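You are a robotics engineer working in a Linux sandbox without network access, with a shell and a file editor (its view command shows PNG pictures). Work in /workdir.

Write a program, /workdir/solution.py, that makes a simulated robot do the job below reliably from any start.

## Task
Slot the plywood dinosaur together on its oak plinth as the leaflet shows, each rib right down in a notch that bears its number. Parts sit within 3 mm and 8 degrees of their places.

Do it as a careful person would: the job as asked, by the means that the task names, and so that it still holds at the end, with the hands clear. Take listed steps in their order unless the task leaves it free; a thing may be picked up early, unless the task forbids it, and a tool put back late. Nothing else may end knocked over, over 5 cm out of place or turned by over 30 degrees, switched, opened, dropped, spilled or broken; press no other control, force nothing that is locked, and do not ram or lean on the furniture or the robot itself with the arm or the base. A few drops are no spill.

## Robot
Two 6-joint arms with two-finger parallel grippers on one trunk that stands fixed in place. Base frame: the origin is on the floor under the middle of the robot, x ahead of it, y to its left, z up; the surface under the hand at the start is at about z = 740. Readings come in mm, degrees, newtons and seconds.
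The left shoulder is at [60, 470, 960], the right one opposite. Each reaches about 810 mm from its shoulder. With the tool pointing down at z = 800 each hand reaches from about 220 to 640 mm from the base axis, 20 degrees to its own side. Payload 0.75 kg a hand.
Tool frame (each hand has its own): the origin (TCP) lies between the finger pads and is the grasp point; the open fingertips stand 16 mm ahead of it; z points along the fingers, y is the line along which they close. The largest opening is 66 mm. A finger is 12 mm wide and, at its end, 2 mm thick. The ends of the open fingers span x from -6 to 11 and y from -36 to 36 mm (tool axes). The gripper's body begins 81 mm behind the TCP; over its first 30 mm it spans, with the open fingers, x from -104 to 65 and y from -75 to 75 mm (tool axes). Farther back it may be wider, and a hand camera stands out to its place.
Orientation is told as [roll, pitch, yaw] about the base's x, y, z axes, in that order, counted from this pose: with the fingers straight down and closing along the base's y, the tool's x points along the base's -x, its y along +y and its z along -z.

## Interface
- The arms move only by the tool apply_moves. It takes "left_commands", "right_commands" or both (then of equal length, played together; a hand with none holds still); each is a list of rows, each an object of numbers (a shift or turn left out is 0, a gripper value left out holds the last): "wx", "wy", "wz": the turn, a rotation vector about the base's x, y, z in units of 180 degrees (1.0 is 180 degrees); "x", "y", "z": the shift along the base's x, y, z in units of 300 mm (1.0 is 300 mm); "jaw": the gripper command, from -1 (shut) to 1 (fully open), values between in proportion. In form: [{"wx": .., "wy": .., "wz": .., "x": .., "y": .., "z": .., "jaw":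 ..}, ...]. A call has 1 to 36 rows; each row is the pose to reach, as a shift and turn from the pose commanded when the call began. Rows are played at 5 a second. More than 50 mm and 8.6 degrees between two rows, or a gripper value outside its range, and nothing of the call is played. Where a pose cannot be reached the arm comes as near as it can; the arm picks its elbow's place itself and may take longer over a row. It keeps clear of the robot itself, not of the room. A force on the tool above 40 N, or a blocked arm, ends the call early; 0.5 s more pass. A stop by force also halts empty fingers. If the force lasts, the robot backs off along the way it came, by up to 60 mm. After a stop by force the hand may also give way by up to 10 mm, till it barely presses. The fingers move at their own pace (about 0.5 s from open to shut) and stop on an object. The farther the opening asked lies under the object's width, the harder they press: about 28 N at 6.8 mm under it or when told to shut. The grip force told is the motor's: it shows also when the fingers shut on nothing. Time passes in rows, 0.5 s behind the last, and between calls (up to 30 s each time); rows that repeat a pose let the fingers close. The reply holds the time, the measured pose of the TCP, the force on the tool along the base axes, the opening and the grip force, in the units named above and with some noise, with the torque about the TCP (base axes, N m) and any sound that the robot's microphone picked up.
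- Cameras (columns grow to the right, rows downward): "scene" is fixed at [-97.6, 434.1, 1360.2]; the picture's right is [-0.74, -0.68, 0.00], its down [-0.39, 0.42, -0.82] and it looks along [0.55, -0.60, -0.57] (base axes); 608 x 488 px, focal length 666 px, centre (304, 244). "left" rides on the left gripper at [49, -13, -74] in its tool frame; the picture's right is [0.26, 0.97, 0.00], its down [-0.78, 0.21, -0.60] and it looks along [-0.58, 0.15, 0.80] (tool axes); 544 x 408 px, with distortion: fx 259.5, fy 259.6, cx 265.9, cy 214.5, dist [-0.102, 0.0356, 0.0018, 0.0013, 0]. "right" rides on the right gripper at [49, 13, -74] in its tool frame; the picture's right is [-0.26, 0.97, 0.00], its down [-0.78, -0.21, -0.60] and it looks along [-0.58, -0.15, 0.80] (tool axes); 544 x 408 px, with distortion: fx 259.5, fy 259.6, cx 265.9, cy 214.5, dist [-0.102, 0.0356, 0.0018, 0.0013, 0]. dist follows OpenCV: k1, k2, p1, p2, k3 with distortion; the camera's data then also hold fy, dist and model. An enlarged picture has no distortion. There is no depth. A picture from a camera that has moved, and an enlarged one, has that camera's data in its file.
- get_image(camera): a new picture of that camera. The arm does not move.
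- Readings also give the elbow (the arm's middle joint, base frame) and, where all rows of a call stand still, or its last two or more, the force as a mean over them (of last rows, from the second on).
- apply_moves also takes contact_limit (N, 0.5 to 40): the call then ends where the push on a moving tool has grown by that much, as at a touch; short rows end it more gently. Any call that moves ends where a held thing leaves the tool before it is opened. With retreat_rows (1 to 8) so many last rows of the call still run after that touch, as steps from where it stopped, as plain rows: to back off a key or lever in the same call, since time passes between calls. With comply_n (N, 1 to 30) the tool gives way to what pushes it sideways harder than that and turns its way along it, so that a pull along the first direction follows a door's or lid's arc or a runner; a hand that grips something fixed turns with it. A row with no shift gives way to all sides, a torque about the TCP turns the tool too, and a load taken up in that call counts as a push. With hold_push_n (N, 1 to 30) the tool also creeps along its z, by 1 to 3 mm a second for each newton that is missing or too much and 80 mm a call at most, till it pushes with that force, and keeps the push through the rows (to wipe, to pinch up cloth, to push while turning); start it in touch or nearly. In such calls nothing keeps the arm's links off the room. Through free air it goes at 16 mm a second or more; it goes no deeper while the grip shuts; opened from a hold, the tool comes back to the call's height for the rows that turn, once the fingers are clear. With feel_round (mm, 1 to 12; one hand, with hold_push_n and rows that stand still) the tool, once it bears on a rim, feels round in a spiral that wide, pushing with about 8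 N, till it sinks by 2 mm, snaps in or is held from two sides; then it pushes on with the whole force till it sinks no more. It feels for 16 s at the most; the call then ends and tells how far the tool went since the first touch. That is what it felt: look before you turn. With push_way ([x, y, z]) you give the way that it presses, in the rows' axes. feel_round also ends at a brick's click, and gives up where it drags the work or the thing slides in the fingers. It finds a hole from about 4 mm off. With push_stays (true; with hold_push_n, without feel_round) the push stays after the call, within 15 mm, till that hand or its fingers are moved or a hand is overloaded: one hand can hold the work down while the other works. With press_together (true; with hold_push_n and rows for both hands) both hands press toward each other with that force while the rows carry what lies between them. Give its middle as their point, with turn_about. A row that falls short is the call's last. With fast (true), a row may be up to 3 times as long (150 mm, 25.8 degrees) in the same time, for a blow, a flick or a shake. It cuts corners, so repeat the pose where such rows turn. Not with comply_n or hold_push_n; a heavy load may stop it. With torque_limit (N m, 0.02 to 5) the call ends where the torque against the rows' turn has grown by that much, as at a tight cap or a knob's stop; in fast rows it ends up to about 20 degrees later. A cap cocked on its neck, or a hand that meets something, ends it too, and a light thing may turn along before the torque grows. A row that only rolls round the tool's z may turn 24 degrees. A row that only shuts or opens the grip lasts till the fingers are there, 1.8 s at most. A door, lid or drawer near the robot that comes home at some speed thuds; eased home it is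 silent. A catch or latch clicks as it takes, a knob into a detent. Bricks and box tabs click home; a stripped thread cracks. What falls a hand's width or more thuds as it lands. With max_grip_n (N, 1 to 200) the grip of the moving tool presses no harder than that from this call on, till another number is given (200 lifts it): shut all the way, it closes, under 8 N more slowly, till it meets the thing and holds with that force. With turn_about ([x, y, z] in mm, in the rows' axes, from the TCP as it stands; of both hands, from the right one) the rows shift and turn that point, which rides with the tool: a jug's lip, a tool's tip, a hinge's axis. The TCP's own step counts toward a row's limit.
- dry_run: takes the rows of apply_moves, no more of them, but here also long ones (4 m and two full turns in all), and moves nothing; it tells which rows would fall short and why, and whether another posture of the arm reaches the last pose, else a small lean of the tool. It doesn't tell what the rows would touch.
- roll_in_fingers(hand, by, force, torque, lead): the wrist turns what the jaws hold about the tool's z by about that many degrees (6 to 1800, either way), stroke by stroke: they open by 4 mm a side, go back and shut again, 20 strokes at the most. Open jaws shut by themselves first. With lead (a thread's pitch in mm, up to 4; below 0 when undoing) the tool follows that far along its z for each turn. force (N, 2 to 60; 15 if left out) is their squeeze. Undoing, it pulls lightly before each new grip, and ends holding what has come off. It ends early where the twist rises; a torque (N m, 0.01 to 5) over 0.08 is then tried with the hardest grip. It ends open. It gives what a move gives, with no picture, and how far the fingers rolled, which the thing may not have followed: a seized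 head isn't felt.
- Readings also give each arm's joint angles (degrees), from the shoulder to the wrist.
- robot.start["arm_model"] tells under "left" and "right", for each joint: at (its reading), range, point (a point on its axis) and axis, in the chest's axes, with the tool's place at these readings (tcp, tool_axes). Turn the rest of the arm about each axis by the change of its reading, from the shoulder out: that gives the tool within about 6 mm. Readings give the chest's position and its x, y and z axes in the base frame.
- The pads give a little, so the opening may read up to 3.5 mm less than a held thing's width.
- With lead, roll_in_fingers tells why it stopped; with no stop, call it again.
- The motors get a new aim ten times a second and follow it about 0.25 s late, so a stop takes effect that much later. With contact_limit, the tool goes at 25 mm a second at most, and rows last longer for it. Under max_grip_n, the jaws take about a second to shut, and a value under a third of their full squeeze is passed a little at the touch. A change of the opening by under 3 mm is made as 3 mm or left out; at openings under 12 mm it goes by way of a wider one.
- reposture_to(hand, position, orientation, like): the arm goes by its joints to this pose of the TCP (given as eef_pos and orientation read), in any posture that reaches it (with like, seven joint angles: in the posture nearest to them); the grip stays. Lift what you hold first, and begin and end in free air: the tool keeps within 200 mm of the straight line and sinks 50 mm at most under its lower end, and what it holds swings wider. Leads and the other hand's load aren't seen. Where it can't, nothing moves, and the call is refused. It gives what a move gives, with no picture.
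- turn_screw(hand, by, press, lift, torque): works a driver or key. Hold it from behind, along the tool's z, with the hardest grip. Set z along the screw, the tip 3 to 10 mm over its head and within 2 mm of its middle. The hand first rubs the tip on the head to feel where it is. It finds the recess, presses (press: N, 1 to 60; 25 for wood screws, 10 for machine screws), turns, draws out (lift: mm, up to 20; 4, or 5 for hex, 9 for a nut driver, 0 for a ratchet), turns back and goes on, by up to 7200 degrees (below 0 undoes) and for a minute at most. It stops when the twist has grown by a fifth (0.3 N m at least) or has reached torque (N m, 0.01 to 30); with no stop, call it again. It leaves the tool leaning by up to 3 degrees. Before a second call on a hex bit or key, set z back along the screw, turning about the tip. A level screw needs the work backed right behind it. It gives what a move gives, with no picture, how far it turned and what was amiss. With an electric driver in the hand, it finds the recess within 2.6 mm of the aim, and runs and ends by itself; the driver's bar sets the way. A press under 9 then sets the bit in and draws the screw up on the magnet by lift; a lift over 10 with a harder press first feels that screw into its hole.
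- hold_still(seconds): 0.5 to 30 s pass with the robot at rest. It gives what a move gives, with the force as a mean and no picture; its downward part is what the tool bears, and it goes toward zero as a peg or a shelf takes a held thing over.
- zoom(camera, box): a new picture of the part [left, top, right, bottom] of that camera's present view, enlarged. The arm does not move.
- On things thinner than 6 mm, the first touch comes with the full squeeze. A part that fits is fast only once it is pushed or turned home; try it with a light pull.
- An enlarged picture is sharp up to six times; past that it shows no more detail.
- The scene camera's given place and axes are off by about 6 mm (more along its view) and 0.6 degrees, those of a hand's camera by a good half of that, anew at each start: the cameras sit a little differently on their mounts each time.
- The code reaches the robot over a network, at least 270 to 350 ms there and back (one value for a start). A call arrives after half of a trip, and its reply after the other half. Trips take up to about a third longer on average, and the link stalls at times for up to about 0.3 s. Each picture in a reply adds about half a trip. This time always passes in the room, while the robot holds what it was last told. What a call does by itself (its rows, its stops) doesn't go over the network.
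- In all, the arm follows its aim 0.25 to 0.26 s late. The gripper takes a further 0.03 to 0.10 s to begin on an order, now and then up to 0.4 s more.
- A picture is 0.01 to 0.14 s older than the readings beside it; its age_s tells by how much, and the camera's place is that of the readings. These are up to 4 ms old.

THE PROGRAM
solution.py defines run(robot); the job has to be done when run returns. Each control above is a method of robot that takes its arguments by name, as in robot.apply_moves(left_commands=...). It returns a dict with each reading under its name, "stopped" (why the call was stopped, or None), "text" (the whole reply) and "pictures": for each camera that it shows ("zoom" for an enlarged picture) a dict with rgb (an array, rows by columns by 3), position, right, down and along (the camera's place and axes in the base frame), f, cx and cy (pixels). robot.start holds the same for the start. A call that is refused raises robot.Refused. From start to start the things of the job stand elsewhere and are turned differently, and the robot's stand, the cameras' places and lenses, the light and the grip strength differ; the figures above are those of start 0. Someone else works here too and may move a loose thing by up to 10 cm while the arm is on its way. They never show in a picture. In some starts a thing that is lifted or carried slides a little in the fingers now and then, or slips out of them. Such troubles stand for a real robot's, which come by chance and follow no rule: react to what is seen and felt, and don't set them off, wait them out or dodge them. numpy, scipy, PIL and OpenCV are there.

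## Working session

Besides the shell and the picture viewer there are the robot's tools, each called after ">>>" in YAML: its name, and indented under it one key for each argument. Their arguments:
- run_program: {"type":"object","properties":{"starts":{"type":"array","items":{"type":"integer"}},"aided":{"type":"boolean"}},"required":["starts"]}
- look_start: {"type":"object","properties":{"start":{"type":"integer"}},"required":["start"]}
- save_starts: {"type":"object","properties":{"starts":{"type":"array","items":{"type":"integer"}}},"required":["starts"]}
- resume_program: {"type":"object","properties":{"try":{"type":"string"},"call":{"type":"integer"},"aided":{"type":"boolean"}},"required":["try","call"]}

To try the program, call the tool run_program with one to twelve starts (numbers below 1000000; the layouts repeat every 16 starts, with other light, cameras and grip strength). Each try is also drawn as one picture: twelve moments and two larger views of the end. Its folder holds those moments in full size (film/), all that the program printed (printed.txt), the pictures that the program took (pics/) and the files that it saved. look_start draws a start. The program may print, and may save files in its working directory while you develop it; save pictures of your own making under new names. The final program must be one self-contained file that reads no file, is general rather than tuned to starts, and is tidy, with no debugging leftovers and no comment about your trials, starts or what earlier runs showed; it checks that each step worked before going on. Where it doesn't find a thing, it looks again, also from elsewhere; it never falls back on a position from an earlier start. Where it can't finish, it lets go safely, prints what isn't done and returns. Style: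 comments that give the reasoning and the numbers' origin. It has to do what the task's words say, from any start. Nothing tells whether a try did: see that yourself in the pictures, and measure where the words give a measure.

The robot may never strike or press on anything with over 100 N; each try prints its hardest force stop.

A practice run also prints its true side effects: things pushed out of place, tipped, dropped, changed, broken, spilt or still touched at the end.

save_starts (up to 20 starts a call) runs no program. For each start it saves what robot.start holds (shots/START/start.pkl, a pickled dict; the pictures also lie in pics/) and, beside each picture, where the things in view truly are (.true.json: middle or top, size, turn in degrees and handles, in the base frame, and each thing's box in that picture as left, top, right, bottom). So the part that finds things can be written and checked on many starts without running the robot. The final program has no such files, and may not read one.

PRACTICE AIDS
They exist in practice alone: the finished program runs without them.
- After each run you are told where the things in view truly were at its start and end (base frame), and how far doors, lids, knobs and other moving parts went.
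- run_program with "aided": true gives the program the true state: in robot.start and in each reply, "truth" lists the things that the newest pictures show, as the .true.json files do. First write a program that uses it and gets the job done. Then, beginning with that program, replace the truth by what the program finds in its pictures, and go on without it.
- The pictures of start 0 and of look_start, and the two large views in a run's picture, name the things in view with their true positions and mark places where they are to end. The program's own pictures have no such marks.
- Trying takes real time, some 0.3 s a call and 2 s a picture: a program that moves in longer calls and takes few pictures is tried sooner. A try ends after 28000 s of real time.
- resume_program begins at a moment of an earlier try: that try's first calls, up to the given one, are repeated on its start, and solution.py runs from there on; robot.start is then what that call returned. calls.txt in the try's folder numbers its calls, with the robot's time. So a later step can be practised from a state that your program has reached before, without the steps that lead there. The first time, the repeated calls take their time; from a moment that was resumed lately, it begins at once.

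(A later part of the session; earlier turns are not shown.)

```bash
cd /workdir; cat src/30_vision.py src/40_arm.py
```

```text
# ---------------------------------------------------------------- seeing

def channels(rgb):
    """Brightness, red over green and green over blue, as logarithms (the 6 calms dark pixels)."""
    return np.log(rgb + 6) @ np.float32([[1 / 3, 1, 0], [1 / 3, -1, 1], [1 / 3, 0, -1]])


def sample(image, pixels):
    return cv2.remap(image, pixels.astype(np.float32), None, cv2.INTER_LINEAR, borderMode=cv2.BORDER_REPLICATE)


class View:
    """An undistorted picture, the camera that took it and the grippers as they stood then."""

    def __init__(self, picture, camera, grippers):
        self.rgb = np.float32(picture["rgb"])
        self.focus, self.centre = picture["f"], np.array([picture["cx"], picture["cy"]]) - .5
        self.camera, self.grippers = camera, grippers

    def pixels(self, points):
        return points[..., :2] / np.maximum(points[..., 2:], 1) * self.focus + self.centre

    def rays(self, pixels):
        return np.c_[(pixels - self.centre) / self.focus, np.ones(len(pixels))]

    def within(self, pixels):
        return ((pixels > 3) & (pixels < np.array(self.rgb.shape[1::-1]) - 4)).all(-1)

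    def cast(self, bodies, rays):
        """Depth, body, facet and material of what each ray meets first."""
        found = [np.full(len(rays), np.inf), *np.zeros((3, len(rays)), int)]
        for number, body in enumerate([*bodies, *self.grippers]):
            eye = inverse(body.pose) @ self.camera.pose
            depth, facet, material = body.solid.cast(eye[:3, 3], rays @ eye[:3, :3].T)
            nearer = depth < found[0]
            found = [np.where(nearer, new, old) for new, old in zip((depth, number + 1, facet, material), found)]
        return found


class Edges:
    """Points on the edges of some bodies that a view should show, with the materials on both sides."""

    def __init__(self, view, scene, bodies, room=2.0):
        poses = [inverse(view.camera.pose) @ body.pose for body in bodies]
        self.view, self.bodies = view, bodies
        self.owner = np.concatenate([np.full(len(body.solid.points), k) for k, body in enumerate(bodies)])
        self.points = np.vstack([place(pose, body.solid.points) for pose, body in zip(poses, bodies)])
        self.along = np.vstack([body.solid.tangents @ pose[:3, :3].T for pose, body in zip(poses, bodies)])
        self.pixels = view.pixels(self.points)
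        self.keep((self.points[:, 2] > 20) & view.within(self.pixels))
        self.keep(view.cast(scene, self.points)[0] > 1 - .15 / self.points[:, 2])
        self.along = view.pixels(self.points + .1 * self.along) - self.pixels
        length = np.linalg.norm(self.along, axis=1) + 1e-9
        self.along /= length[:, None]
        self.across = self.along[:, ::-1] * (1, -1)
        beside = np.vstack([self.pixels + self.across * offset for offset in (-room, -.05, .05, room)])
        _, body, facet, material = (found.reshape(4, -1) for found in view.cast(scene, view.rays(beside)))
        self.sides = material[1:3].T
        # An edge between two pieces of plywood shows only by its shading, so it is a weak witness.
        self.clear = (material[1] != material[2]) & ~np.isin(self.sides, (FACE, CUT)).all(1)
        self.keep((material[0] == material[1]) & (material[2] == material[3])
                  & (self.clear | (body[1] != body[2]) | (facet[1] != facet[2]))
                  & (self.sides != BLACK).any(1) & (length * self.points[:, 2] / view.focus > .025))

    def keep(self, chosen):
        for name, value in vars(self).items():
            if isinstance(value, np.ndarray):
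                setattr(self, name, value[chosen])

    def slopes(self, free):
        """Pixels by which each edge moves across itself per unit error of the free bodies."""
        x, y, z = self.points.T
        pull = np.c_[self.across, -(self.across[:, 0] * x + self.across[:, 1] * y) / z]
        pull *= (self.view.focus / z)[:, None]
        blocks = []
        for body, spread in free.items():
            pose = inverse(self.view.camera.pose) @ body.pose
            local = pull @ pose[:3, :3]
            carried = np.array([owner.rides_on(body) for owner in self.bodies], int)[self.owner]
            sign = carried - self.view.camera.rides_on(body)
            blocks.append(np.c_[local, np.cross(place(inverse(pose), self.points), local)] @ spread * sign[:, None])
        return np.hstack(blocks)

    def profile(self, reach, pitch):
        """How much each place across each edge looks like that edge (0 to 1), and its steepness there."""
        pad = round(2.5 / pitch)
        offsets = np.arange(-reach / pitch - pad, reach / pitch + pad + 1) * pitch
        spots = self.pixels[:, None] + self.across[:, None] * offsets[:, None]
        rgb = sum(sample(self.view.rgb, spots + self.along[:, None] * side) for side in (-1.2, 0, 1.2)) / 3

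        def at(*steps):
            return sum(rgb[:, pad + k:len(offsets) - pad + k] for k in steps) / len(steps)

        jump = channels(at(pad, pad - 1)) - channels(at(-pad, 1 - pad))
        wanted = (LOOKS[self.sides[:, 1]] - LOOKS[self.sides[:, 0]])[:, None]
        # Brightness changes with shading, most of all on upright parts and behind them. Deep shade
        # takes on the colour of the wood around, and blur takes away up to half the colour.
        light = np.where(np.isin(self.sides, (BACKDROP, FACE, CUT)).any(1), .5, .35)[:, None]
        tint = np.select([(self.sides == BLACK).any(1), (self.sides == HOLE).any(1)], [.15, .09], .04)[:, None]
        miss, colour = jump[..., 1:] - .85 * wanted[..., 1:], .25 * wanted[..., 1:]
        doubt = tint ** 2 + (.08 * jump[..., 0] * (self.sides != BACKDROP).all(1)[:, None]) ** 2
        misfit = (miss ** 2).sum(2) - (miss * colour).sum(2) ** 2 / (doubt + (colour ** 2).sum(2))
        misfit = misfit / doubt + ((jump[..., 0] - wanted[..., 0]) / light) ** 2
        # A clear edge must also show a good part of its contrast, the right way round.
        keen = wanted / np.dstack(np.broadcast_arrays(light ** 2, doubt, doubt))
        contrast = (jump * keen).sum(2) / ((wanted * keen).sum(2) + 1e-9)
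        contrast = np.where(self.clear[:, None], np.clip(2.5 * contrast - .25, 0, 1), 1)
        one = round(1 / pitch)
        slope = (at(one) - at(-one)) / (rgb.mean(1, keepdims=True) + 6)
        steep = np.sqrt(slope.mean(2) ** 2 + 6 * slope.var(2))
        likeness = np.exp(-misfit / 4) * contrast * steep ** 2 / (steep ** 2 + .1 ** 2)
        return likeness * self.view.within(spots[:, pad:len(offsets) - pad]), steep

    def matches(self, reach):
        """The three likeliest places of each edge within reach: offsets in pixels, and scores."""
        likeness, steep = self.profile(reach + .5, .5)
        before, here, after = steep[:, :-2], steep[:, 1:-1], steep[:, 2:]
        score = np.where((here > before) & (here >= after), likeness[:, 1:-1], 0)
        bend = np.minimum(before - 2 * here + after, -1e-6)
        offset = np.arange(-reach, reach + .1, .5) + np.clip(.25 * (before - after) / bend, -.5, .5)
        best = np.argsort(-score, 1)[:, :3]
        return np.take_along_axis(offset, best, 1), np.take_along_axis(score, best, 1)


def visible_edges(views, scene, bodies, room=2.0):
    return [edges for edges in (Edges(view, scene, bodies, room) for view in views) if len(edges.owner)]


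def support(views, scene, bodies):
    """Of the clear edge points that the views should show: the share that is found, and their number.
    Found means within a pixel or, in close-ups, within 0.5 mm, the thickness of the outer ply."""
    found = []
    for edges in visible_edges(views, scene, bodies):
        offsets, scores = edges.matches(4)
        allowed = np.maximum(1.25, .5 * edges.view.focus / edges.points[:, 2:])
        found += list(((np.abs(offsets) <= allowed) & (scores > .15)).any(1)[edges.clear])
    return sum(found) / max(len(found), 1), len(found)


def nudge(free, errors):
    for (body, spread), part in zip(free.items(), errors.reshape(len(free), -1)):
        body.local = body.local @ twist(spread @ part)


def rough_errors(views, scene, bodies, free):
    """Searches the whole leeway for the errors that put most clear edges on likely places."""
    reach, slopes, tables = 70, [], []
    for edges in visible_edges(views, scene, bodies, room=3.0):
        edges.keep(np.flatnonzero(edges.clear)[::1 + edges.clear.sum() // 300])
        if len(edges.owner):
            slopes.append(edges.slopes(free))
            tables.append(np.float32(edges.profile(reach, 1)[0]))
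    if not slopes:
        return np.zeros(6 * len(free))
    slopes, table = np.vstack(slopes), np.vstack(tables)
    chance = np.random.default_rng(0)
    trials = chance.normal(size=(6000, slopes.shape[1]))
    # The best trials breed, in ever narrower steps and with ever less allowance in pixels.
    for allowance, scatter in ((4, .3), (3, .2), (2, .12), (1, .07), (1, .04), (1, 0)):
        eased = cv2.GaussianBlur(cv2.dilate(table, np.ones((1, 2 * allowance + 1))), (0, 1), allowance)
        columns = np.clip(np.rint(trials @ slopes.T).astype(int) + reach, 0, 2 * reach)
        merit = eased[np.arange(len(table)), columns].mean(1) - .003 * (trials ** 2).sum(1)
        trials = np.repeat(trials[np.argsort(-merit)[:30]], 70, 0)
        trials[1:] += chance.normal(size=trials[1:].shape) * scatter
    return trials[0]


def fit(views, scene, bodies, free, search=False):
    """Moves the free bodies (a dict of their leeways) till the edges of bodies lie on those in the views.
    Returns the information gained, in the leeways' units."""
    total = np.zeros(6 * len(free))
    gained = np.zeros((len(total), len(total)))
    if search:
        total = rough_errors(views, scene, bodies, free)
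        nudge(free, total)
    for reach in (8, 4, 3):
        seen = visible_edges(views, scene, bodies)
        if not seen:
            break
        slopes = np.vstack([edges.slopes(free) for edges in seen])
        offsets, scores = (np.vstack(part) for part in zip(*(edges.matches(reach) for edges in seen)))
        scores *= np.where(np.concatenate([edges.clear for edges in seen]), 1, .3 * (reach < 8))[:, None]
        errors = np.zeros(len(total))
        # Each point leans to the match nearest to the present guess; far matches fade out step by step.
        for width in np.geomspace(.6 * reach, max(.5, reach / 6), 8):
            lean = scores * np.exp(-.5 * ((offsets - (slopes @ errors)[:, None]) / width) ** 2)
            trust = lean.sum(1) + 1e-9
            weight = .3 * scores[:, 0] * trust / (trust + .1)
            gained = slopes.T @ (slopes * weight[:, None])
            wish = slopes.T @ (weight * (lean * offsets).sum(1) / trust)
            errors = np.linalg.solve(gained + np.eye(len(total)), wish - total)
        nudge(free, errors)
        total = total + errors
    return gained


def wood_map(view, materials):
    """Per pixel, how much it looks like one of the materials."""
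    looks = channels(cv2.GaussianBlur(view.rgb, (0, 0), 1.2))
    # Wood is yellower than all else, so the least yellow third of the lit pixels shows the cast of grey.
    lit = looks[looks[..., 0] > np.percentile(looks[..., 0], 40)]
    looks -= np.median(lit[lit[:, 2] <= np.percentile(lit[:, 2], 33)], 0)
    misfit = (((looks[..., None, :] - LOOKS) / (.4, .05, .08)) ** 2).sum(-1)
    odds = np.exp(-misfit / 2) + 1e-4 * (np.arange(len(LOOKS)) == BACKDROP)
    odds[..., [HOLE, OAK_SIDE, RIM]] = 0
    return np.float32(odds[..., list(materials)].sum(-1) / odds.sum(-1))


def likely_places(view, bodies, materials, turns, count=3):
    """Poses on the table where a patch of the materials has the plan of the bodies, best first.
    The first body carries the others and keeps its height."""
    cell, start = 3.0, bodies[0].pose
    height = start[2, 3]
    x, y = np.meshgrid(np.arange(100, 800, cell), np.arange(-850, 450, cell))
    points = place(inverse(view.camera.pose), np.dstack([x, y, np.full_like(x, height)]))
    pixels = view.pixels(points)
    shown = view.within(pixels) & (points[..., 2] > 50)
    shown[shown] = view.cast([], points[shown])[0] > 1
    wood = sample(wood_map(view, materials), pixels)
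    found = []
    for angle in turns:
        plan = np.zeros((181, 181), np.uint8)
        for body in bodies:
            corners = place(turn(z=angle) @ shift(*-start[:3, 3]) @ body.pose, body.solid.corners)
            for ring in np.split(np.int32(np.rint(corners[:, :2] / cell)) + 90, 2):
                cv2.fillPoly(plan, [ring], 1)
        around = np.float32(cv2.dilate(plan, np.ones((13, 13))) - cv2.dilate(plan, np.ones((3, 3))))
        merit = (cv2.filter2D((wood - .2) * shown, -1, np.float32(plan / plan.sum()), borderType=0)
                 - cv2.filter2D(wood * shown, -1, around / around.sum(), borderType=0))
        for _ in range(count):
            top = np.unravel_index(merit.argmax(), merit.shape)
            found.append((merit[top], shift(x[top], y[top], height) @ turn(z=angle) @ shift(*-start[:3, 3]) @ start))
            merit[np.hypot(x - x[top], y - y[top]) < 60] = -1
    best = []
    for merit, pose in sorted(found, key=lambda entry: -entry[0]):
        if merit > .15 and len(best) < count and all(np.any(np.greater(apart(pose, other), 30)) for other in best):
            best.append(pose)
    return best


# ---------------------------------------------------------------- the arms

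DOWN = turn(y=180)   # fingers straight down, closing along y, the camera on the side of -x
JOINTS = [0, 1, 3, 4, 5, 6]   # the third of the seven readings is a dummy
HAND = 216.0         # from the wrist's centre to the fingertips
# Upper arm and forearm add up to 606 mm. This much leaves the elbow bent by 22 degrees; nearer to
# straight, making up for sag and friction would ask for poses out of reach.
REACH = 595.0
UPPER_ARM, FOREARM = 306.0, 300.0
CRANK = np.radians(11.2)   # by this the upper arm stands ahead of the shoulder's reading


class Stopped(Trouble):
    """An arm has met with too much force."""


class Dropped(Trouble):
    """The fingers have lost their part."""


def pointing(yaw=0.0, lean=0.0):
    """The tool turned about the vertical, with its wrist leaning to the camera's side."""
    return turn(z=yaw) @ turn(y=-lean) @ DOWN


def leaned(pose, way, allowed):
    """The tool's pose, leaned about the fingertips till it points within an angle of a direction."""
    tip, axis = place(pose, (0, 0, TIP)), np.cross(pose[:3, 2], way)
    sine = np.linalg.norm(axis) + 1e-9
    excess = np.arctan2(sine, pose[:3, 2] @ way) - allowed
    return pose if excess < 0 else shift(*tip) @ twist([0, 0, 0, *axis * excess / sine]) @ shift(*-tip) @ pose


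def drawn_in(pose, centre, radius):
    """The tool's pose, leaned till the wrist is within a sphere."""
    way = place(pose, (0, 0, TIP)) - centre
    far = np.linalg.norm(way)
    return leaned(pose, way, np.arccos(np.clip((far ** 2 + HAND ** 2 - radius ** 2) / (2 * far * HAND), -1, 1)))


def direction(bearing, pitch):
    return np.array([np.sin(pitch) * np.cos(bearing), np.sin(pitch) * np.sin(bearing), np.cos(pitch)])


def wrist_of(pose):
    return place(pose, (0, 0, TIP - HAND))


def gripper_bodies(hand, gap):
    fingers = [Body(lump, shift(y=way * gap / 2) @ np.diag([1, way, 1, 1]), hand)
               for lump in FINGER for way in (1, -1)]
    return fingers + [Body(lump, np.eye(4), hand) for lump in GRIPPER]


def gripper_at(pose, gap):
    return gripper_bodies(Body(None, pose), gap)


def camera_pose(picture):
    return frame(picture["position"], [picture[axis] for axis in ("right", "down", "along")])


class Arm:
    """An arm that is told and tells true poses: it makes up for the errors of its readings and for friction."""

    def __init__(self, robot, side):
        self.robot, self.side, self.partner = robot, side, None
        self.way = 1 if side == "left" else -1
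        start = robot.start
        model, chest = start["arm_model"][side], frame(start["chest position"], start["chest axes"])
        self.zero, self.limits = np.radians(model["at"])[JOINTS], np.radians(model["range"])[JOINTS]
        self.pivots = place(chest, np.array(model["point"])[JOINTS])
        self.axes = np.array(model["axis"])[JOINTS] @ chest[:3, :3].T
        self.axes /= np.linalg.norm(self.axes, axis=1, keepdims=True)
        self.tool = chest @ frame(model["tcp"], model["tool_axes"])
        # The readings' errors: zeros of the joints, a twist of the base, a twist of the tool.
        self.errors = np.zeros(18)
        # Friction stops each joint short of its aim by its play, on the side toward which it was last
        # dragged. The sag is what the tool misses beyond that.
        self.play, self.dragged, self.sag = np.zeros((3, 6))
        self.lens = start["pictures"][side]
        self.held, self.mount = None, np.eye(4)
        self.read(start)
        self.aim = self.reading
        self.mount = self.told_mount = inverse(self.reading) @ camera_pose(self.lens)
        self.rebuild()

    def chain(self, angles):
        """The tool's pose as it would be read at these joint angles, and its Jacobian."""
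        pose, pivots, axes = np.eye(4), [], []
        for pivot, axis, angle in zip(self.pivots, self.axes, angles - self.zero):
            pivots.append(place(pose, pivot))
            axes.append(pose[:3, :3] @ axis)
            joint = twist([0, 0, 0, *axis * angle])
            joint[:3, 3] = pivot - joint[:3, :3] @ pivot
            pose = pose @ joint
        pose = pose @ self.tool
        return pose, np.hstack([np.cross(axes, pose[:3, 3] - pivots), axes]).T

    def unchain(self, pose, angles):
        """The joint angles near the given ones at which pose would be read, or None."""
        scale = np.repeat([1, 200], 3)   # a turn counts as the way of the wrist, 200 mm behind the TCP
        for _ in range(40):
            reached, slopes = self.chain(angles)
            miss, slopes = step_to(pose, reached) * scale, slopes * scale[:, None]
            if np.abs(miss).max() < .01:
                return angles
            change = np.linalg.solve(slopes.T @ slopes + 4 * np.eye(6), slopes.T @ miss)
            angles = angles + change / max(1, np.abs(change).max() / .3)
        return None

    def true_pose(self, angles):
        return twist(self.errors[6:12]) @ self.chain(angles + self.errors[:6])[0] @ twist(self.errors[12:])

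    def posture(self, pose):
        """The bearing of the wrist from the shoulder, and how far upper arm and forearm are bent from
        upright. They are nearly alike in length, so each leaves the line to the wrist by the same angle."""
        way = wrist_of(pose) - self.pivots[1]
        bend = np.arccos(min(np.linalg.norm(way) / (UPPER_ARM + FOREARM), 1))
        pitch = np.arctan2(np.hypot(*way[:2]), way[2])
        return np.arctan2(way[1], way[0]), pitch - bend, pitch + bend

    def eased(self, pose):
        """The pose, leaned by as little as brings it within reach, with the shoulder 2 degrees
        and the wrist 5 degrees short of their limits."""
        base, limits = twist(self.errors[6:12]), self.limits[:, 1] + self.errors[:6]
        lowest = limits[1] + CRANK - np.radians(2)
        pose = drawn_in(inverse(base) @ pose, self.pivots[1], REACH)
        for _ in range(3):
            bearing, upper, fore = self.posture(pose)
            if upper > lowest:
                pose = drawn_in(pose, self.pivots[1] + UPPER_ARM * direction(bearing, lowest), FOREARM)
            pose = leaned(pose, direction(bearing, fore), limits[4] - np.radians(5))
        return base @ pose

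    def angles_for(self, pose):
        """Joint readings for a true pose (eased), with the elbow up and the wrist bent downward; or None."""
        bare = inverse(twist(self.errors[6:12])) @ self.eased(pose) @ inverse(twist(self.errors[12:]))
        (bearing, upper, fore), sense = self.posture(bare), np.sign(self.axes[0, 2])
        angles = np.r_[sense * bearing, upper - CRANK, fore - upper + CRANK, 0, 0, 0]
        wrist = (inverse(self.chain(angles)[0]) @ bare)[:3, :3]
        angles[3:] = (sense * np.arctan2(wrist[1, 2], wrist[0, 2]), np.arctan2(np.hypot(*wrist[:2, 2]), wrist[2, 2]),
                      sense * np.arctan2(wrist[2, 1], -wrist[2, 0]))
        angles = self.unchain(bare, angles)
        if angles is None:
            return None
        angles = angles - self.errors[:6]
        return angles if ((angles > self.limits[:, 0] + .02) & (angles < self.limits[:, 1] - .02)).all() else None

    def reaches(self, pose, ease=.01):
        """Whether the arm gets there, eased by so many degrees at most. A wrist that is bent by
        under 15 degrees does not count: small moves would swing it round."""
        if apart(self.eased(pose), pose)[1] > ease:
            return False
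        angles = self.angles_for(pose)
        return angles is not None and angles[4] > np.radians(15)

    def works_at(self, pose, ease=.01):
        """Whether the arm gets there, and from there straight up to 1050 mm, which clears the model."""
        return self.reaches(pose, ease) and self.reaches(shift(z=max(1050 - pose[2, 3], 0)) @ pose, ease + 30)

    def limb_at(self, pose, gap):
        """The gripper at a pose (eased), and the forearm. That is laid straight from the wrist
        toward the shoulder, which errs on the safe side since the elbow is above that line."""
        pose = self.eased(pose)
        along = self.pivots[1] - wrist_of(pose)
        along /= np.linalg.norm(along)
        level = np.cross((0, 0, 1), along)
        return gripper_at(pose, gap) + [Body(LIMB, frame(wrist_of(pose), [level, np.cross(along, level), along]))]

    def read(self, reply):
        reading = shift(*reply[f"{self.side}_eef_pos"])
        reading[:3, :3] = Rotation.from_euler("xyz", reply[f"{self.side}_orientation"], True).as_matrix()
        self.angles = np.radians(reply[f"{self.side}_joint angles"])[JOINTS]
        self.gap = reply[f"{self.side}_finger_gap"]
        self.note(reading @ DOWN)

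    def note(self, reading):
        """Takes in the tool's pose, which is read more finely than the joints are."""
        fine = self.unchain(reading, self.angles)
        self.reading, self.angles = reading, self.angles if fine is None else fine
        self.rebuild()

    def rebuild(self):
        """Sets up the gripper's bodies anew, so that earlier views keep theirs."""
        self.hand = Body(None, self.true_pose(self.angles))
        self.camera = Body(None, self.mount, self.hand)
        self.bodies = gripper_bodies(self.hand, self.gap)
        if self.held:
            self.held.parent = self.hand

    @property
    def pose(self):
        return self.hand.pose

    def plan(self, goals, pace):
        """Joint angles along straight lines through the goals."""
        path, at = [], self.pose
        for goal in goals:
            for pose in line(at, goal, pace, 7):
                angles = self.angles_for(pose)
                if angles is None:
                    raise Trouble(f"the {self.side} arm cannot reach {pose[:3, 3].round()}")
                path.append(angles)
            at = goal
        return path

    def send(self, aims, gap=None):
        """Plays poses, given as the robot reads them, as rows."""
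        poses = [pose for start, end in zip([self.aim, *aims], aims) for pose in line(start, end, 48, 8.4)]
        for first in range(0, len(poses), 36):
            rows = []
            for pose in poses[first:first + 36]:
                six = step_to(pose, self.aim) / np.repeat([300, np.pi], 3)
                rows.append(dict(zip(("x", "y", "z", "wx", "wy", "wz"), map(float, six))))
                if gap is not None:
                    rows[-1]["jaw"] = gap / 33 - 1
            reply = self.robot.apply_moves(**{f"{self.side}_commands": rows})
            self.aim = pose
            self.read(reply)
            self.partner.read(reply)
            if reply["stopped"]:
                self.aim, self.dragged, self.sag = self.reading, np.zeros(6), np.zeros(6)
            if self.held and self.gap < PLY / 2:
                raise Dropped(f"the {self.side} hand has lost the {self.held.name}")
            if reply["stopped"]:
                raise Stopped(f"the {self.side} arm was stopped: {reply['stopped']}")

    def led(self, angles):
        """The aim that leaves the joints at these angles, but for the sag. The shoulder's
        friction grows with its load, and so with how far out the wrist is."""
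        load = np.ones(6)
        load[1] = np.linalg.norm((wrist_of(self.chain(angles)[0]) - self.pivots[0])[:2]) / 500
        return angles + self.play * load * self.dragged

    def follow(self, path, gap=None):
        """Goes through joint angles. The aim of each joint leads by its play,
        so that joints which turn back start with the others."""
        aims = []
        for last, angles in zip([self.angles, *path], path):
            self.dragged = np.clip(self.dragged + (angles - last) / np.radians(.06), -1, 1)
            for point in ([angles] if aims else [last, angles]):
                aims.append(stepped(self.chain(self.led(point))[0], self.sag))
        self.send(aims, gap)

    def move(self, *goals, pace=40, gap=None, touching=False):
        """Goes through true poses, pace mm a row, and eases off at the end so as not to overshoot.
        Unless something may be touched, what is left of the way corrects the sag."""
        *path, last, end = self.angles, *self.plan(goals, pace)
        self.follow([*path, last][1:] + [last + share * (end - last) for share in (.6, .9, 1)], gap)
        if not touching:
            self.sag = step_to(self.aim, self.chain(self.led(self.angles))[0])

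    def settle(self, goal, way, point, within):
        """Runs in along a short way till a point, given in the tool's frame, stops within so many mm
        of that line. Friction leaves a joint anywhere in its play unless it always comes from the same
        side, so every joint takes a run-up; then runs differ by only 0.7 mm, and each corrects the next."""
        end, start = (self.plan([pose], np.inf)[-1] for pose in (goal, shift(*np.negative(way)) @ goal))
        run = np.copysign(np.maximum(np.abs(end - start), np.radians([.25, .6, .8, .4, .6, .4])), end - start)
        for gain in [.8] + [.5] * 9:
            self.follow([end - share * run for share in (1, 1, .75, .5, .25, 0, 0)])
            miss = place(self.eased(goal), point) - place(self.pose, point)
            print(" %.1f" % np.linalg.norm(miss), end="")  #DEV
            if np.linalg.norm(np.cross(miss, way)) < within * np.linalg.norm(way) and np.linalg.norm(miss) < 2:
                return
            self.sag += gain * step_to(self.chain(end)[0], self.reading)

    def step(self, way):
        """Shifts the aim, 6 mm a row at most. While the arm goes on in the same direction, friction
        stays as it is and the tool follows within 0.5 mm, unless it meets something."""
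        aims = line(self.aim, shift(*way) @ self.aim, 6, 1)
        self.send(aims + aims[-1:])

    def find_play(self):
        """Turns all joints forth and back in free air, and sees how far they lag."""
        start, lags = self.angles, []
        for way in (-1, 1, -1):
            angles = start + way * np.radians([1, 2.5, -2.5, 1.5, 1.5, 1.5])
            self.send(line(self.aim, self.chain(angles)[0], 5, 2))
            lags.append(angles - self.angles)
        self.play, self.dragged = np.ones(6), np.ones(6)
        self.play = np.abs(lags[2] - lags[1]) / 2 / (self.led(start) - start)
        # Part of the lag fades at rest, most of all in the light joints. And too little lead
        # only leaves a joint short, while too much makes it turn back once more.
        self.play *= (.7, .9, .45, .6, .3, .5)
        self.dragged = np.sign(angles - start)
        self.sag = step_to(self.aim, self.chain(self.led(self.angles))[0])

    def grip(self, gap):
        """Sets the opening; the arm holds still meanwhile. The jolt of
        the pads on a part that cannot give way may stop the first call."""
        try:
            self.send([self.aim] * 3, gap)
        except Stopped:
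            self.send([self.aim] * 3, gap)

    def box_around(self, points):
        """The part of the camera's picture that shows the points, in the picture's own shape."""
        lens, size = self.lens, np.array(self.lens["rgb"].shape[1::-1], float)
        local = place(inverse(self.camera.pose), points)
        flat = np.clip(local[:, :2] / np.maximum(local[:, 2:], 20), -1.3, 1.3)
        square = (flat ** 2).sum(1, keepdims=True)
        bent = flat * (1 + lens["dist"][0] * square + lens["dist"][1] * square ** 2)
        pixels = np.clip(bent * lens["f"] + (lens["cx"], lens["cy"]), 0, size)
        span = size * np.clip((np.ptp(pixels, axis=0) / size).max() + .08, 1 / 6, 1)
        corner = np.clip((pixels.min(0) + pixels.max(0) - span) / 2, 0, size - span)
        return [*corner, *(corner + span)]

    def looking_at(self, point, height, yaw, lean):
        """The tool's pose, at a height, that has a point amid the picture's half that the fingers leave free."""
        pose = shift(z=height) @ pointing(yaw, lean)
        camera = pose @ self.mount
        sight = camera[:3, :3] @ (0, -.36, .93)
        seen = camera[:3, 3] + sight * (point[2] - camera[2, 3]) / sight[2]
        return shift(*(point - seen)) @ pose
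```

```bash
cd /workdir; cat src/50_bench.py
```

```text
# ---------------------------------------------------------------- finding the things and calibrating the arms

TABLE = 740.0        # about; the survey measures it
CLOSE = 950.0        # the hand's height for close views: 70 mm over the tallest part in a rack
SEEN = .55           # share of its edges that a thing must show to count as found


class Bench:
    """The two arms and what stands on the table. The arms' readings are off by up to some degrees,
    but in a way that fixed errors of joints, base and tool explain to 0.3 mm. The survey finds those
    errors from views of the things that are screwed down, and with them where everything is."""

    def __init__(self, robot):
        self.robot = robot
        self.left, self.right = self.arms = Arm(robot, "left"), Arm(robot, "right")
        self.left.partner, self.right.partner = self.right, self.left
        self.table = TABLE
        self.things, self.fixtures, self.shots, self.sightings = [], [], [], []

    def view(self, arm, points=None):
        """A picture from a hand's camera, enlarged round the points if any are given."""
        box = [0, 0, *arm.lens["rgb"].shape[1::-1]] if points is None else arm.box_around(points)
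        picture = self.robot.zoom(camera=arm.side, box=[float(edge) for edge in box])["pictures"]["zoom"]
        arm.note(camera_pose(picture) @ inverse(arm.told_mount))
        return View(picture, arm.camera, self.left.bodies + self.right.bodies)

    def on(self, root):
        return [body for body in self.things if body.rides_on(root)]

    def loaded(self, arm, pose):
        """The gripper, and what it holds, as they would be at a pose."""
        hand = Body(None, arm.eased(pose))
        return gripper_bodies(hand, arm.gap) + ([Body(arm.held.solid, arm.held.local, hand)] if arm.held else [])

    def raised(self, arm, poses, swept=()):
        """The poses, raised where needed till gripper and load pass 15 mm over all that is near them
        or near the swept poses."""
        loads = [corners_of(self.loaded(arm, pose)) for pose in [*poses, *swept]]
        hang = max(load[0, 2] - load[:, 2].min() for load in loads) + TIP
        plan = np.vstack([load[load[:, 2] < load[:, 2].min() + 100, :2] for load in loads])
        tops = [self.table]
        for body in self.things:
            corners = corners_of([body])
            near = ((plan > corners[:, :2].min(0) - 40) & (plan < corners[:, :2].max(0) + 40)).all(1)
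            if body is not arm.held and near.any():
                tops.append(corners[:, 2].max())
        return [shift(z=max(max(tops) + 15 + hang - pose[2, 3], 0)) @ pose for pose in poses]

    def travel(self, arm, goal, gap=None, room=40):
        """Up, across and down. If the other hand is nearer to the way than room, it goes aside first."""
        start, angles = arm.pose, arm.angles_for(goal)
        if angles is None:
            raise Trouble(f"the {arm.side} arm cannot reach {goal[:3, 3].round()}")
        # Halfway, the hand is turned as it is halfway in the joints, so it never winds past their limits.
        half = arm.true_pose((arm.angles + angles) / 2)
        half[:3, 3] = (start[:3, 3] + goal[:3, 3]) / 2
        way = self.raised(arm, [start, half, goal], line(start, half, 40, 20) + line(half, goal, 40, 20)) + [goal]
        other = arm.partner
        for first, last in zip([start, *way], way):
            if any(clearance(other.bodies, self.loaded(arm, pose)) < room for pose in line(first, last, 50, 20)):
                self.stand_by(other, room=-np.inf)
                break
        arm.move(*way, gap=gap)

    def stand_by(self, arm, room=40):
        """Takes a hand to its own side, clear of the model and of the other hand."""
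        self.travel(arm, shift(330, 300 * arm.way, 1000) @ pointing(-60 * arm.way, 30), room=room)

    def look_at(self, arm, point, height, yaw, lean):
        """Takes the camera to face a point. Where the arm is too short, the hand leans more
        and turns so that the wrist comes nearer to the shoulder."""
        way = np.subtract(point[:2], arm.pivots[0, :2])
        bearing = np.degrees(np.arctan2(way[1], way[0]))
        for share in np.linspace(0, 1, 9):
            pose = arm.looking_at(np.array(point), height, yaw + share * (bearing - yaw), lean + share * (45 - lean))
            if arm.reaches(pose):
                self.travel(arm, pose)
                return True
        return False

    def find_mount(self, arm):
        """Fits the camera's place on the gripper to the outline of the open fingertips."""
        view, tips = self.view(arm), arm.bodies[:2]
        fit([view], [], tips, {arm.camera: leeway(3, .3)}, search=True)
        if support([view], [], tips)[0] < SEEN:
            arm.rebuild()
            return False
        arm.mount = arm.camera.local
        return True

    def find(self, arm, bodies, materials, turns, looks, slack):
        """Looks from one place after another till it finds the bodies, which ride on the first of them."""
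        root = bodies[0]
        scene = [body for body in self.things if body not in bodies] + bodies
        for look in looks:
            if not self.look_at(arm, *look):
                continue
            view, tried = self.view(arm), []
            for pose in likely_places(view, bodies, materials, turns):
                root.local = pose
                fit([view], scene, bodies, {root: slack}, search=True)
                share, count = support([view], scene, bodies)
                tried.append((share * count / (count + 40), root.local))
            merit, root.local = max(tried, key=lambda entry: entry[0], default=(0, root.local))
            if merit > .4:
                self.things = scene
                return view
        raise Trouble(f"the {root.name} is not to be found")

    def sight(self, arm, view, angles, root, slack=None):
        """Notes where a fixture lies as seen from the camera. With a slack, it is searched for."""
        before, bodies = root.local, self.on(root)
        spread = leeway(10, 3, inverse(root.pose) @ view.camera.parent.pose) if slack is None else slack
        gained = fit([view], self.things, bodies, {root: spread}, search=slack is not None)
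        share, count = support([view], self.things, bodies)
        if share * count / (count + 40) > .4:
            seen = inverse(view.camera.pose) @ root.pose
            # The readings' own scatter, 0.2 mm and 0.05 degrees at the camera, comes on top of the fit's.
            scatter = leeway(.2, .05, inverse(seen))
            doubt = spread @ np.linalg.inv(gained + 1e-3 * np.eye(6)) @ spread.T + scatter @ scatter.T
            self.sightings.append((arm, angles, root, inverse(seen), np.linalg.inv(np.linalg.cholesky(doubt))))
        root.local = before

    def adjust(self):
        """Solves for the arms' errors, the table's height and the fixtures' places from all sightings."""
        # Told: the hand is off by some mm and 2 to 6 degrees. The wrist's joints account for most of it.
        likely = np.r_[np.radians([1, 1, 1, 4, 3, 3]), [4] * 3, np.radians([.5] * 3), [4] * 3, np.radians([1] * 3)]

        def misfit(values):
            for arm, errors in zip(self.arms, values[:36].reshape(2, 18)):
                arm.errors = errors * likely
            for (root, height), (x, y, angle) in zip(self.fixtures, values[37:].reshape(-1, 3)):
                root.local = shift(x, y, TABLE + values[36] + height) @ turn(z=angle)
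            return np.concatenate([values[:36], values[36:37] / 3] + [
                weight @ untwist(back @ inverse(arm.true_pose(angles) @ arm.mount) @ root.pose)
                for arm, angles, root, back, weight in self.sightings])

        start = [arm.errors / likely for arm in self.arms] + [[0]]
        start += [[*root.pose[:2, 3], heading(root.pose)] for root, _ in self.fixtures]
        values = least_squares(misfit, np.concatenate(start), loss="soft_l1", f_scale=3, ftol=1e-4).x
        misfit(values)
        self.table = TABLE + values[36]
        for arm in self.arms:
            arm.rebuild()
        for arm, view, angles in self.shots:
            view.camera.parent.local = arm.true_pose(angles)

    def shoot(self, arm, root, view=None):
        """Adds a view of a fixture from where the arm stands to the calibration."""
        view = view or self.view(arm)
        self.shots.append((arm, view, arm.angles))
        self.sight(arm, view, arm.angles, root, leeway(7, 2.5, inverse(root.pose) @ arm.pose))

    def survey_fixture(self, arm, bodies, materials, turns, looks, height):
        view = self.find(arm, bodies, materials, turns, looks, leeway(12, 4))
        self.fixtures.append((bodies[0], height))
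        self.shoot(arm, bodies[0], view)
        self.adjust()
        return bodies[0]

    def circle(self, arm, root, stations):
        """Views of a fixture with the wrist turned and bent in different ways."""
        for yaw, lean in stations:
            if self.look_at(arm, root.pose[:3, 3], CLOSE, yaw, lean):
                self.shoot(arm, root)
        self.adjust()

    def survey(self):
        left, right = self.left, self.right
        self.racks = {}
        for arm, way in ((left, 1), (right, -1)):
            arm.grip(66)
            arm.find_play()
            spots = [(450, 100), (380, 250), (520, -20)] if arm is left else [(450, -540), (380, -380), (520, -650)]
            looks = [((x, y, TABLE), 1060, yaw, 0) for yaw in (-90, -50) for x, y in spots]
            if not any(self.look_at(arm, *look) and self.find_mount(arm) for look in looks):
                raise Trouble(f"the {arm.side} camera does not show its fingertips")
            rack = Body(RACK, shift(z=TABLE + 18), name=f"{arm.side} rack")
            self.racks[arm] = self.survey_fixture(arm, [rack], (STAINED, FACE, CUT), range(-90, 90, 5), looks, 18)
        self.circle(left, self.racks[left], [(-20, 5), (-110, 15), (-90, 45), (-70, 0)])
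        self.stand_by(left)
        self.circle(right, self.racks[right], [(-90, 30), (10, -15), (60, 20), (90, -10)])

        stand = Body(STAND, shift(z=TABLE + 6), name="backbone's stand")
        self.backbone = Body(BACKBONE, np.eye(4), stand, "backbone")
        uprights = [Body(UPRIGHT, shift(x) @ turn(z=90), stand) for x in (-LEG_PITCH, LEG_PITCH)]
        middle = (self.racks[left].pose[:3, 3] + self.racks[right].pose[:3, 3]) / 2
        looks = [(middle + (x, y, 0), 1060, 0, 5) for x in (80, -50) for y in (0, -120, 120)]
        self.stand = self.survey_fixture(right, [stand, self.backbone, *uprights], (STAINED, FACE, CUT),
                                         range(0, 360, 5), looks, 6)
        self.circle(right, stand, [(-25, 10), (25, 35), (70, 15)])
        self.circle(right, self.racks[left], [(90, 35)])
        self.stand_by(right)
        self.circle(left, stand, [(-65, 40)])

        self.parts = self.name_parts()
        # With the parts known and the views in place, every view tells more, and of every fixture.
        self.sightings = []
        for (arm, view, angles), (root, _) in itertools.product(self.shots, self.fixtures):
            if support([view], self.things, self.on(root))[1] > 150:
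                self.sight(arm, view, angles, root)
        self.adjust()

    def name_parts(self):
        """Tells the parts in the racks by their outlines; the kit has two of each."""
        kinds = [*SHAPES] * 2
        parts = [Body(None, shift(x, 0, -SUNK) @ turn(z=90), rack) for rack in self.racks.values() for x in RACK_SLOTS]
        views = {rack: [view for who, view, _ in self.shots if who is arm][:5] for arm, rack in self.racks.items()}
        # The first round knows nothing of what hides what; the second takes that from the first.
        for _ in range(2):
            shares = np.zeros((len(parts), len(SHAPES)))
            for row, part in zip(shares, parts):
                others = [part.parent] + [other for other in parts
                                          if other.solid and other.parent is part.parent and other is not part]
                for column, shape in enumerate(SHAPES.values()):
                    trial = Body(shape, part.local, part.parent)
                    row[column] = support(views[part.parent], others + [trial], [trial])[0]
            for part, column in zip(parts, linear_sum_assignment(-np.tile(shares, 2))[1]):
                part.name, part.solid = kinds[column], SHAPES[kinds[column]]
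        self.things += parts
        return parts
```

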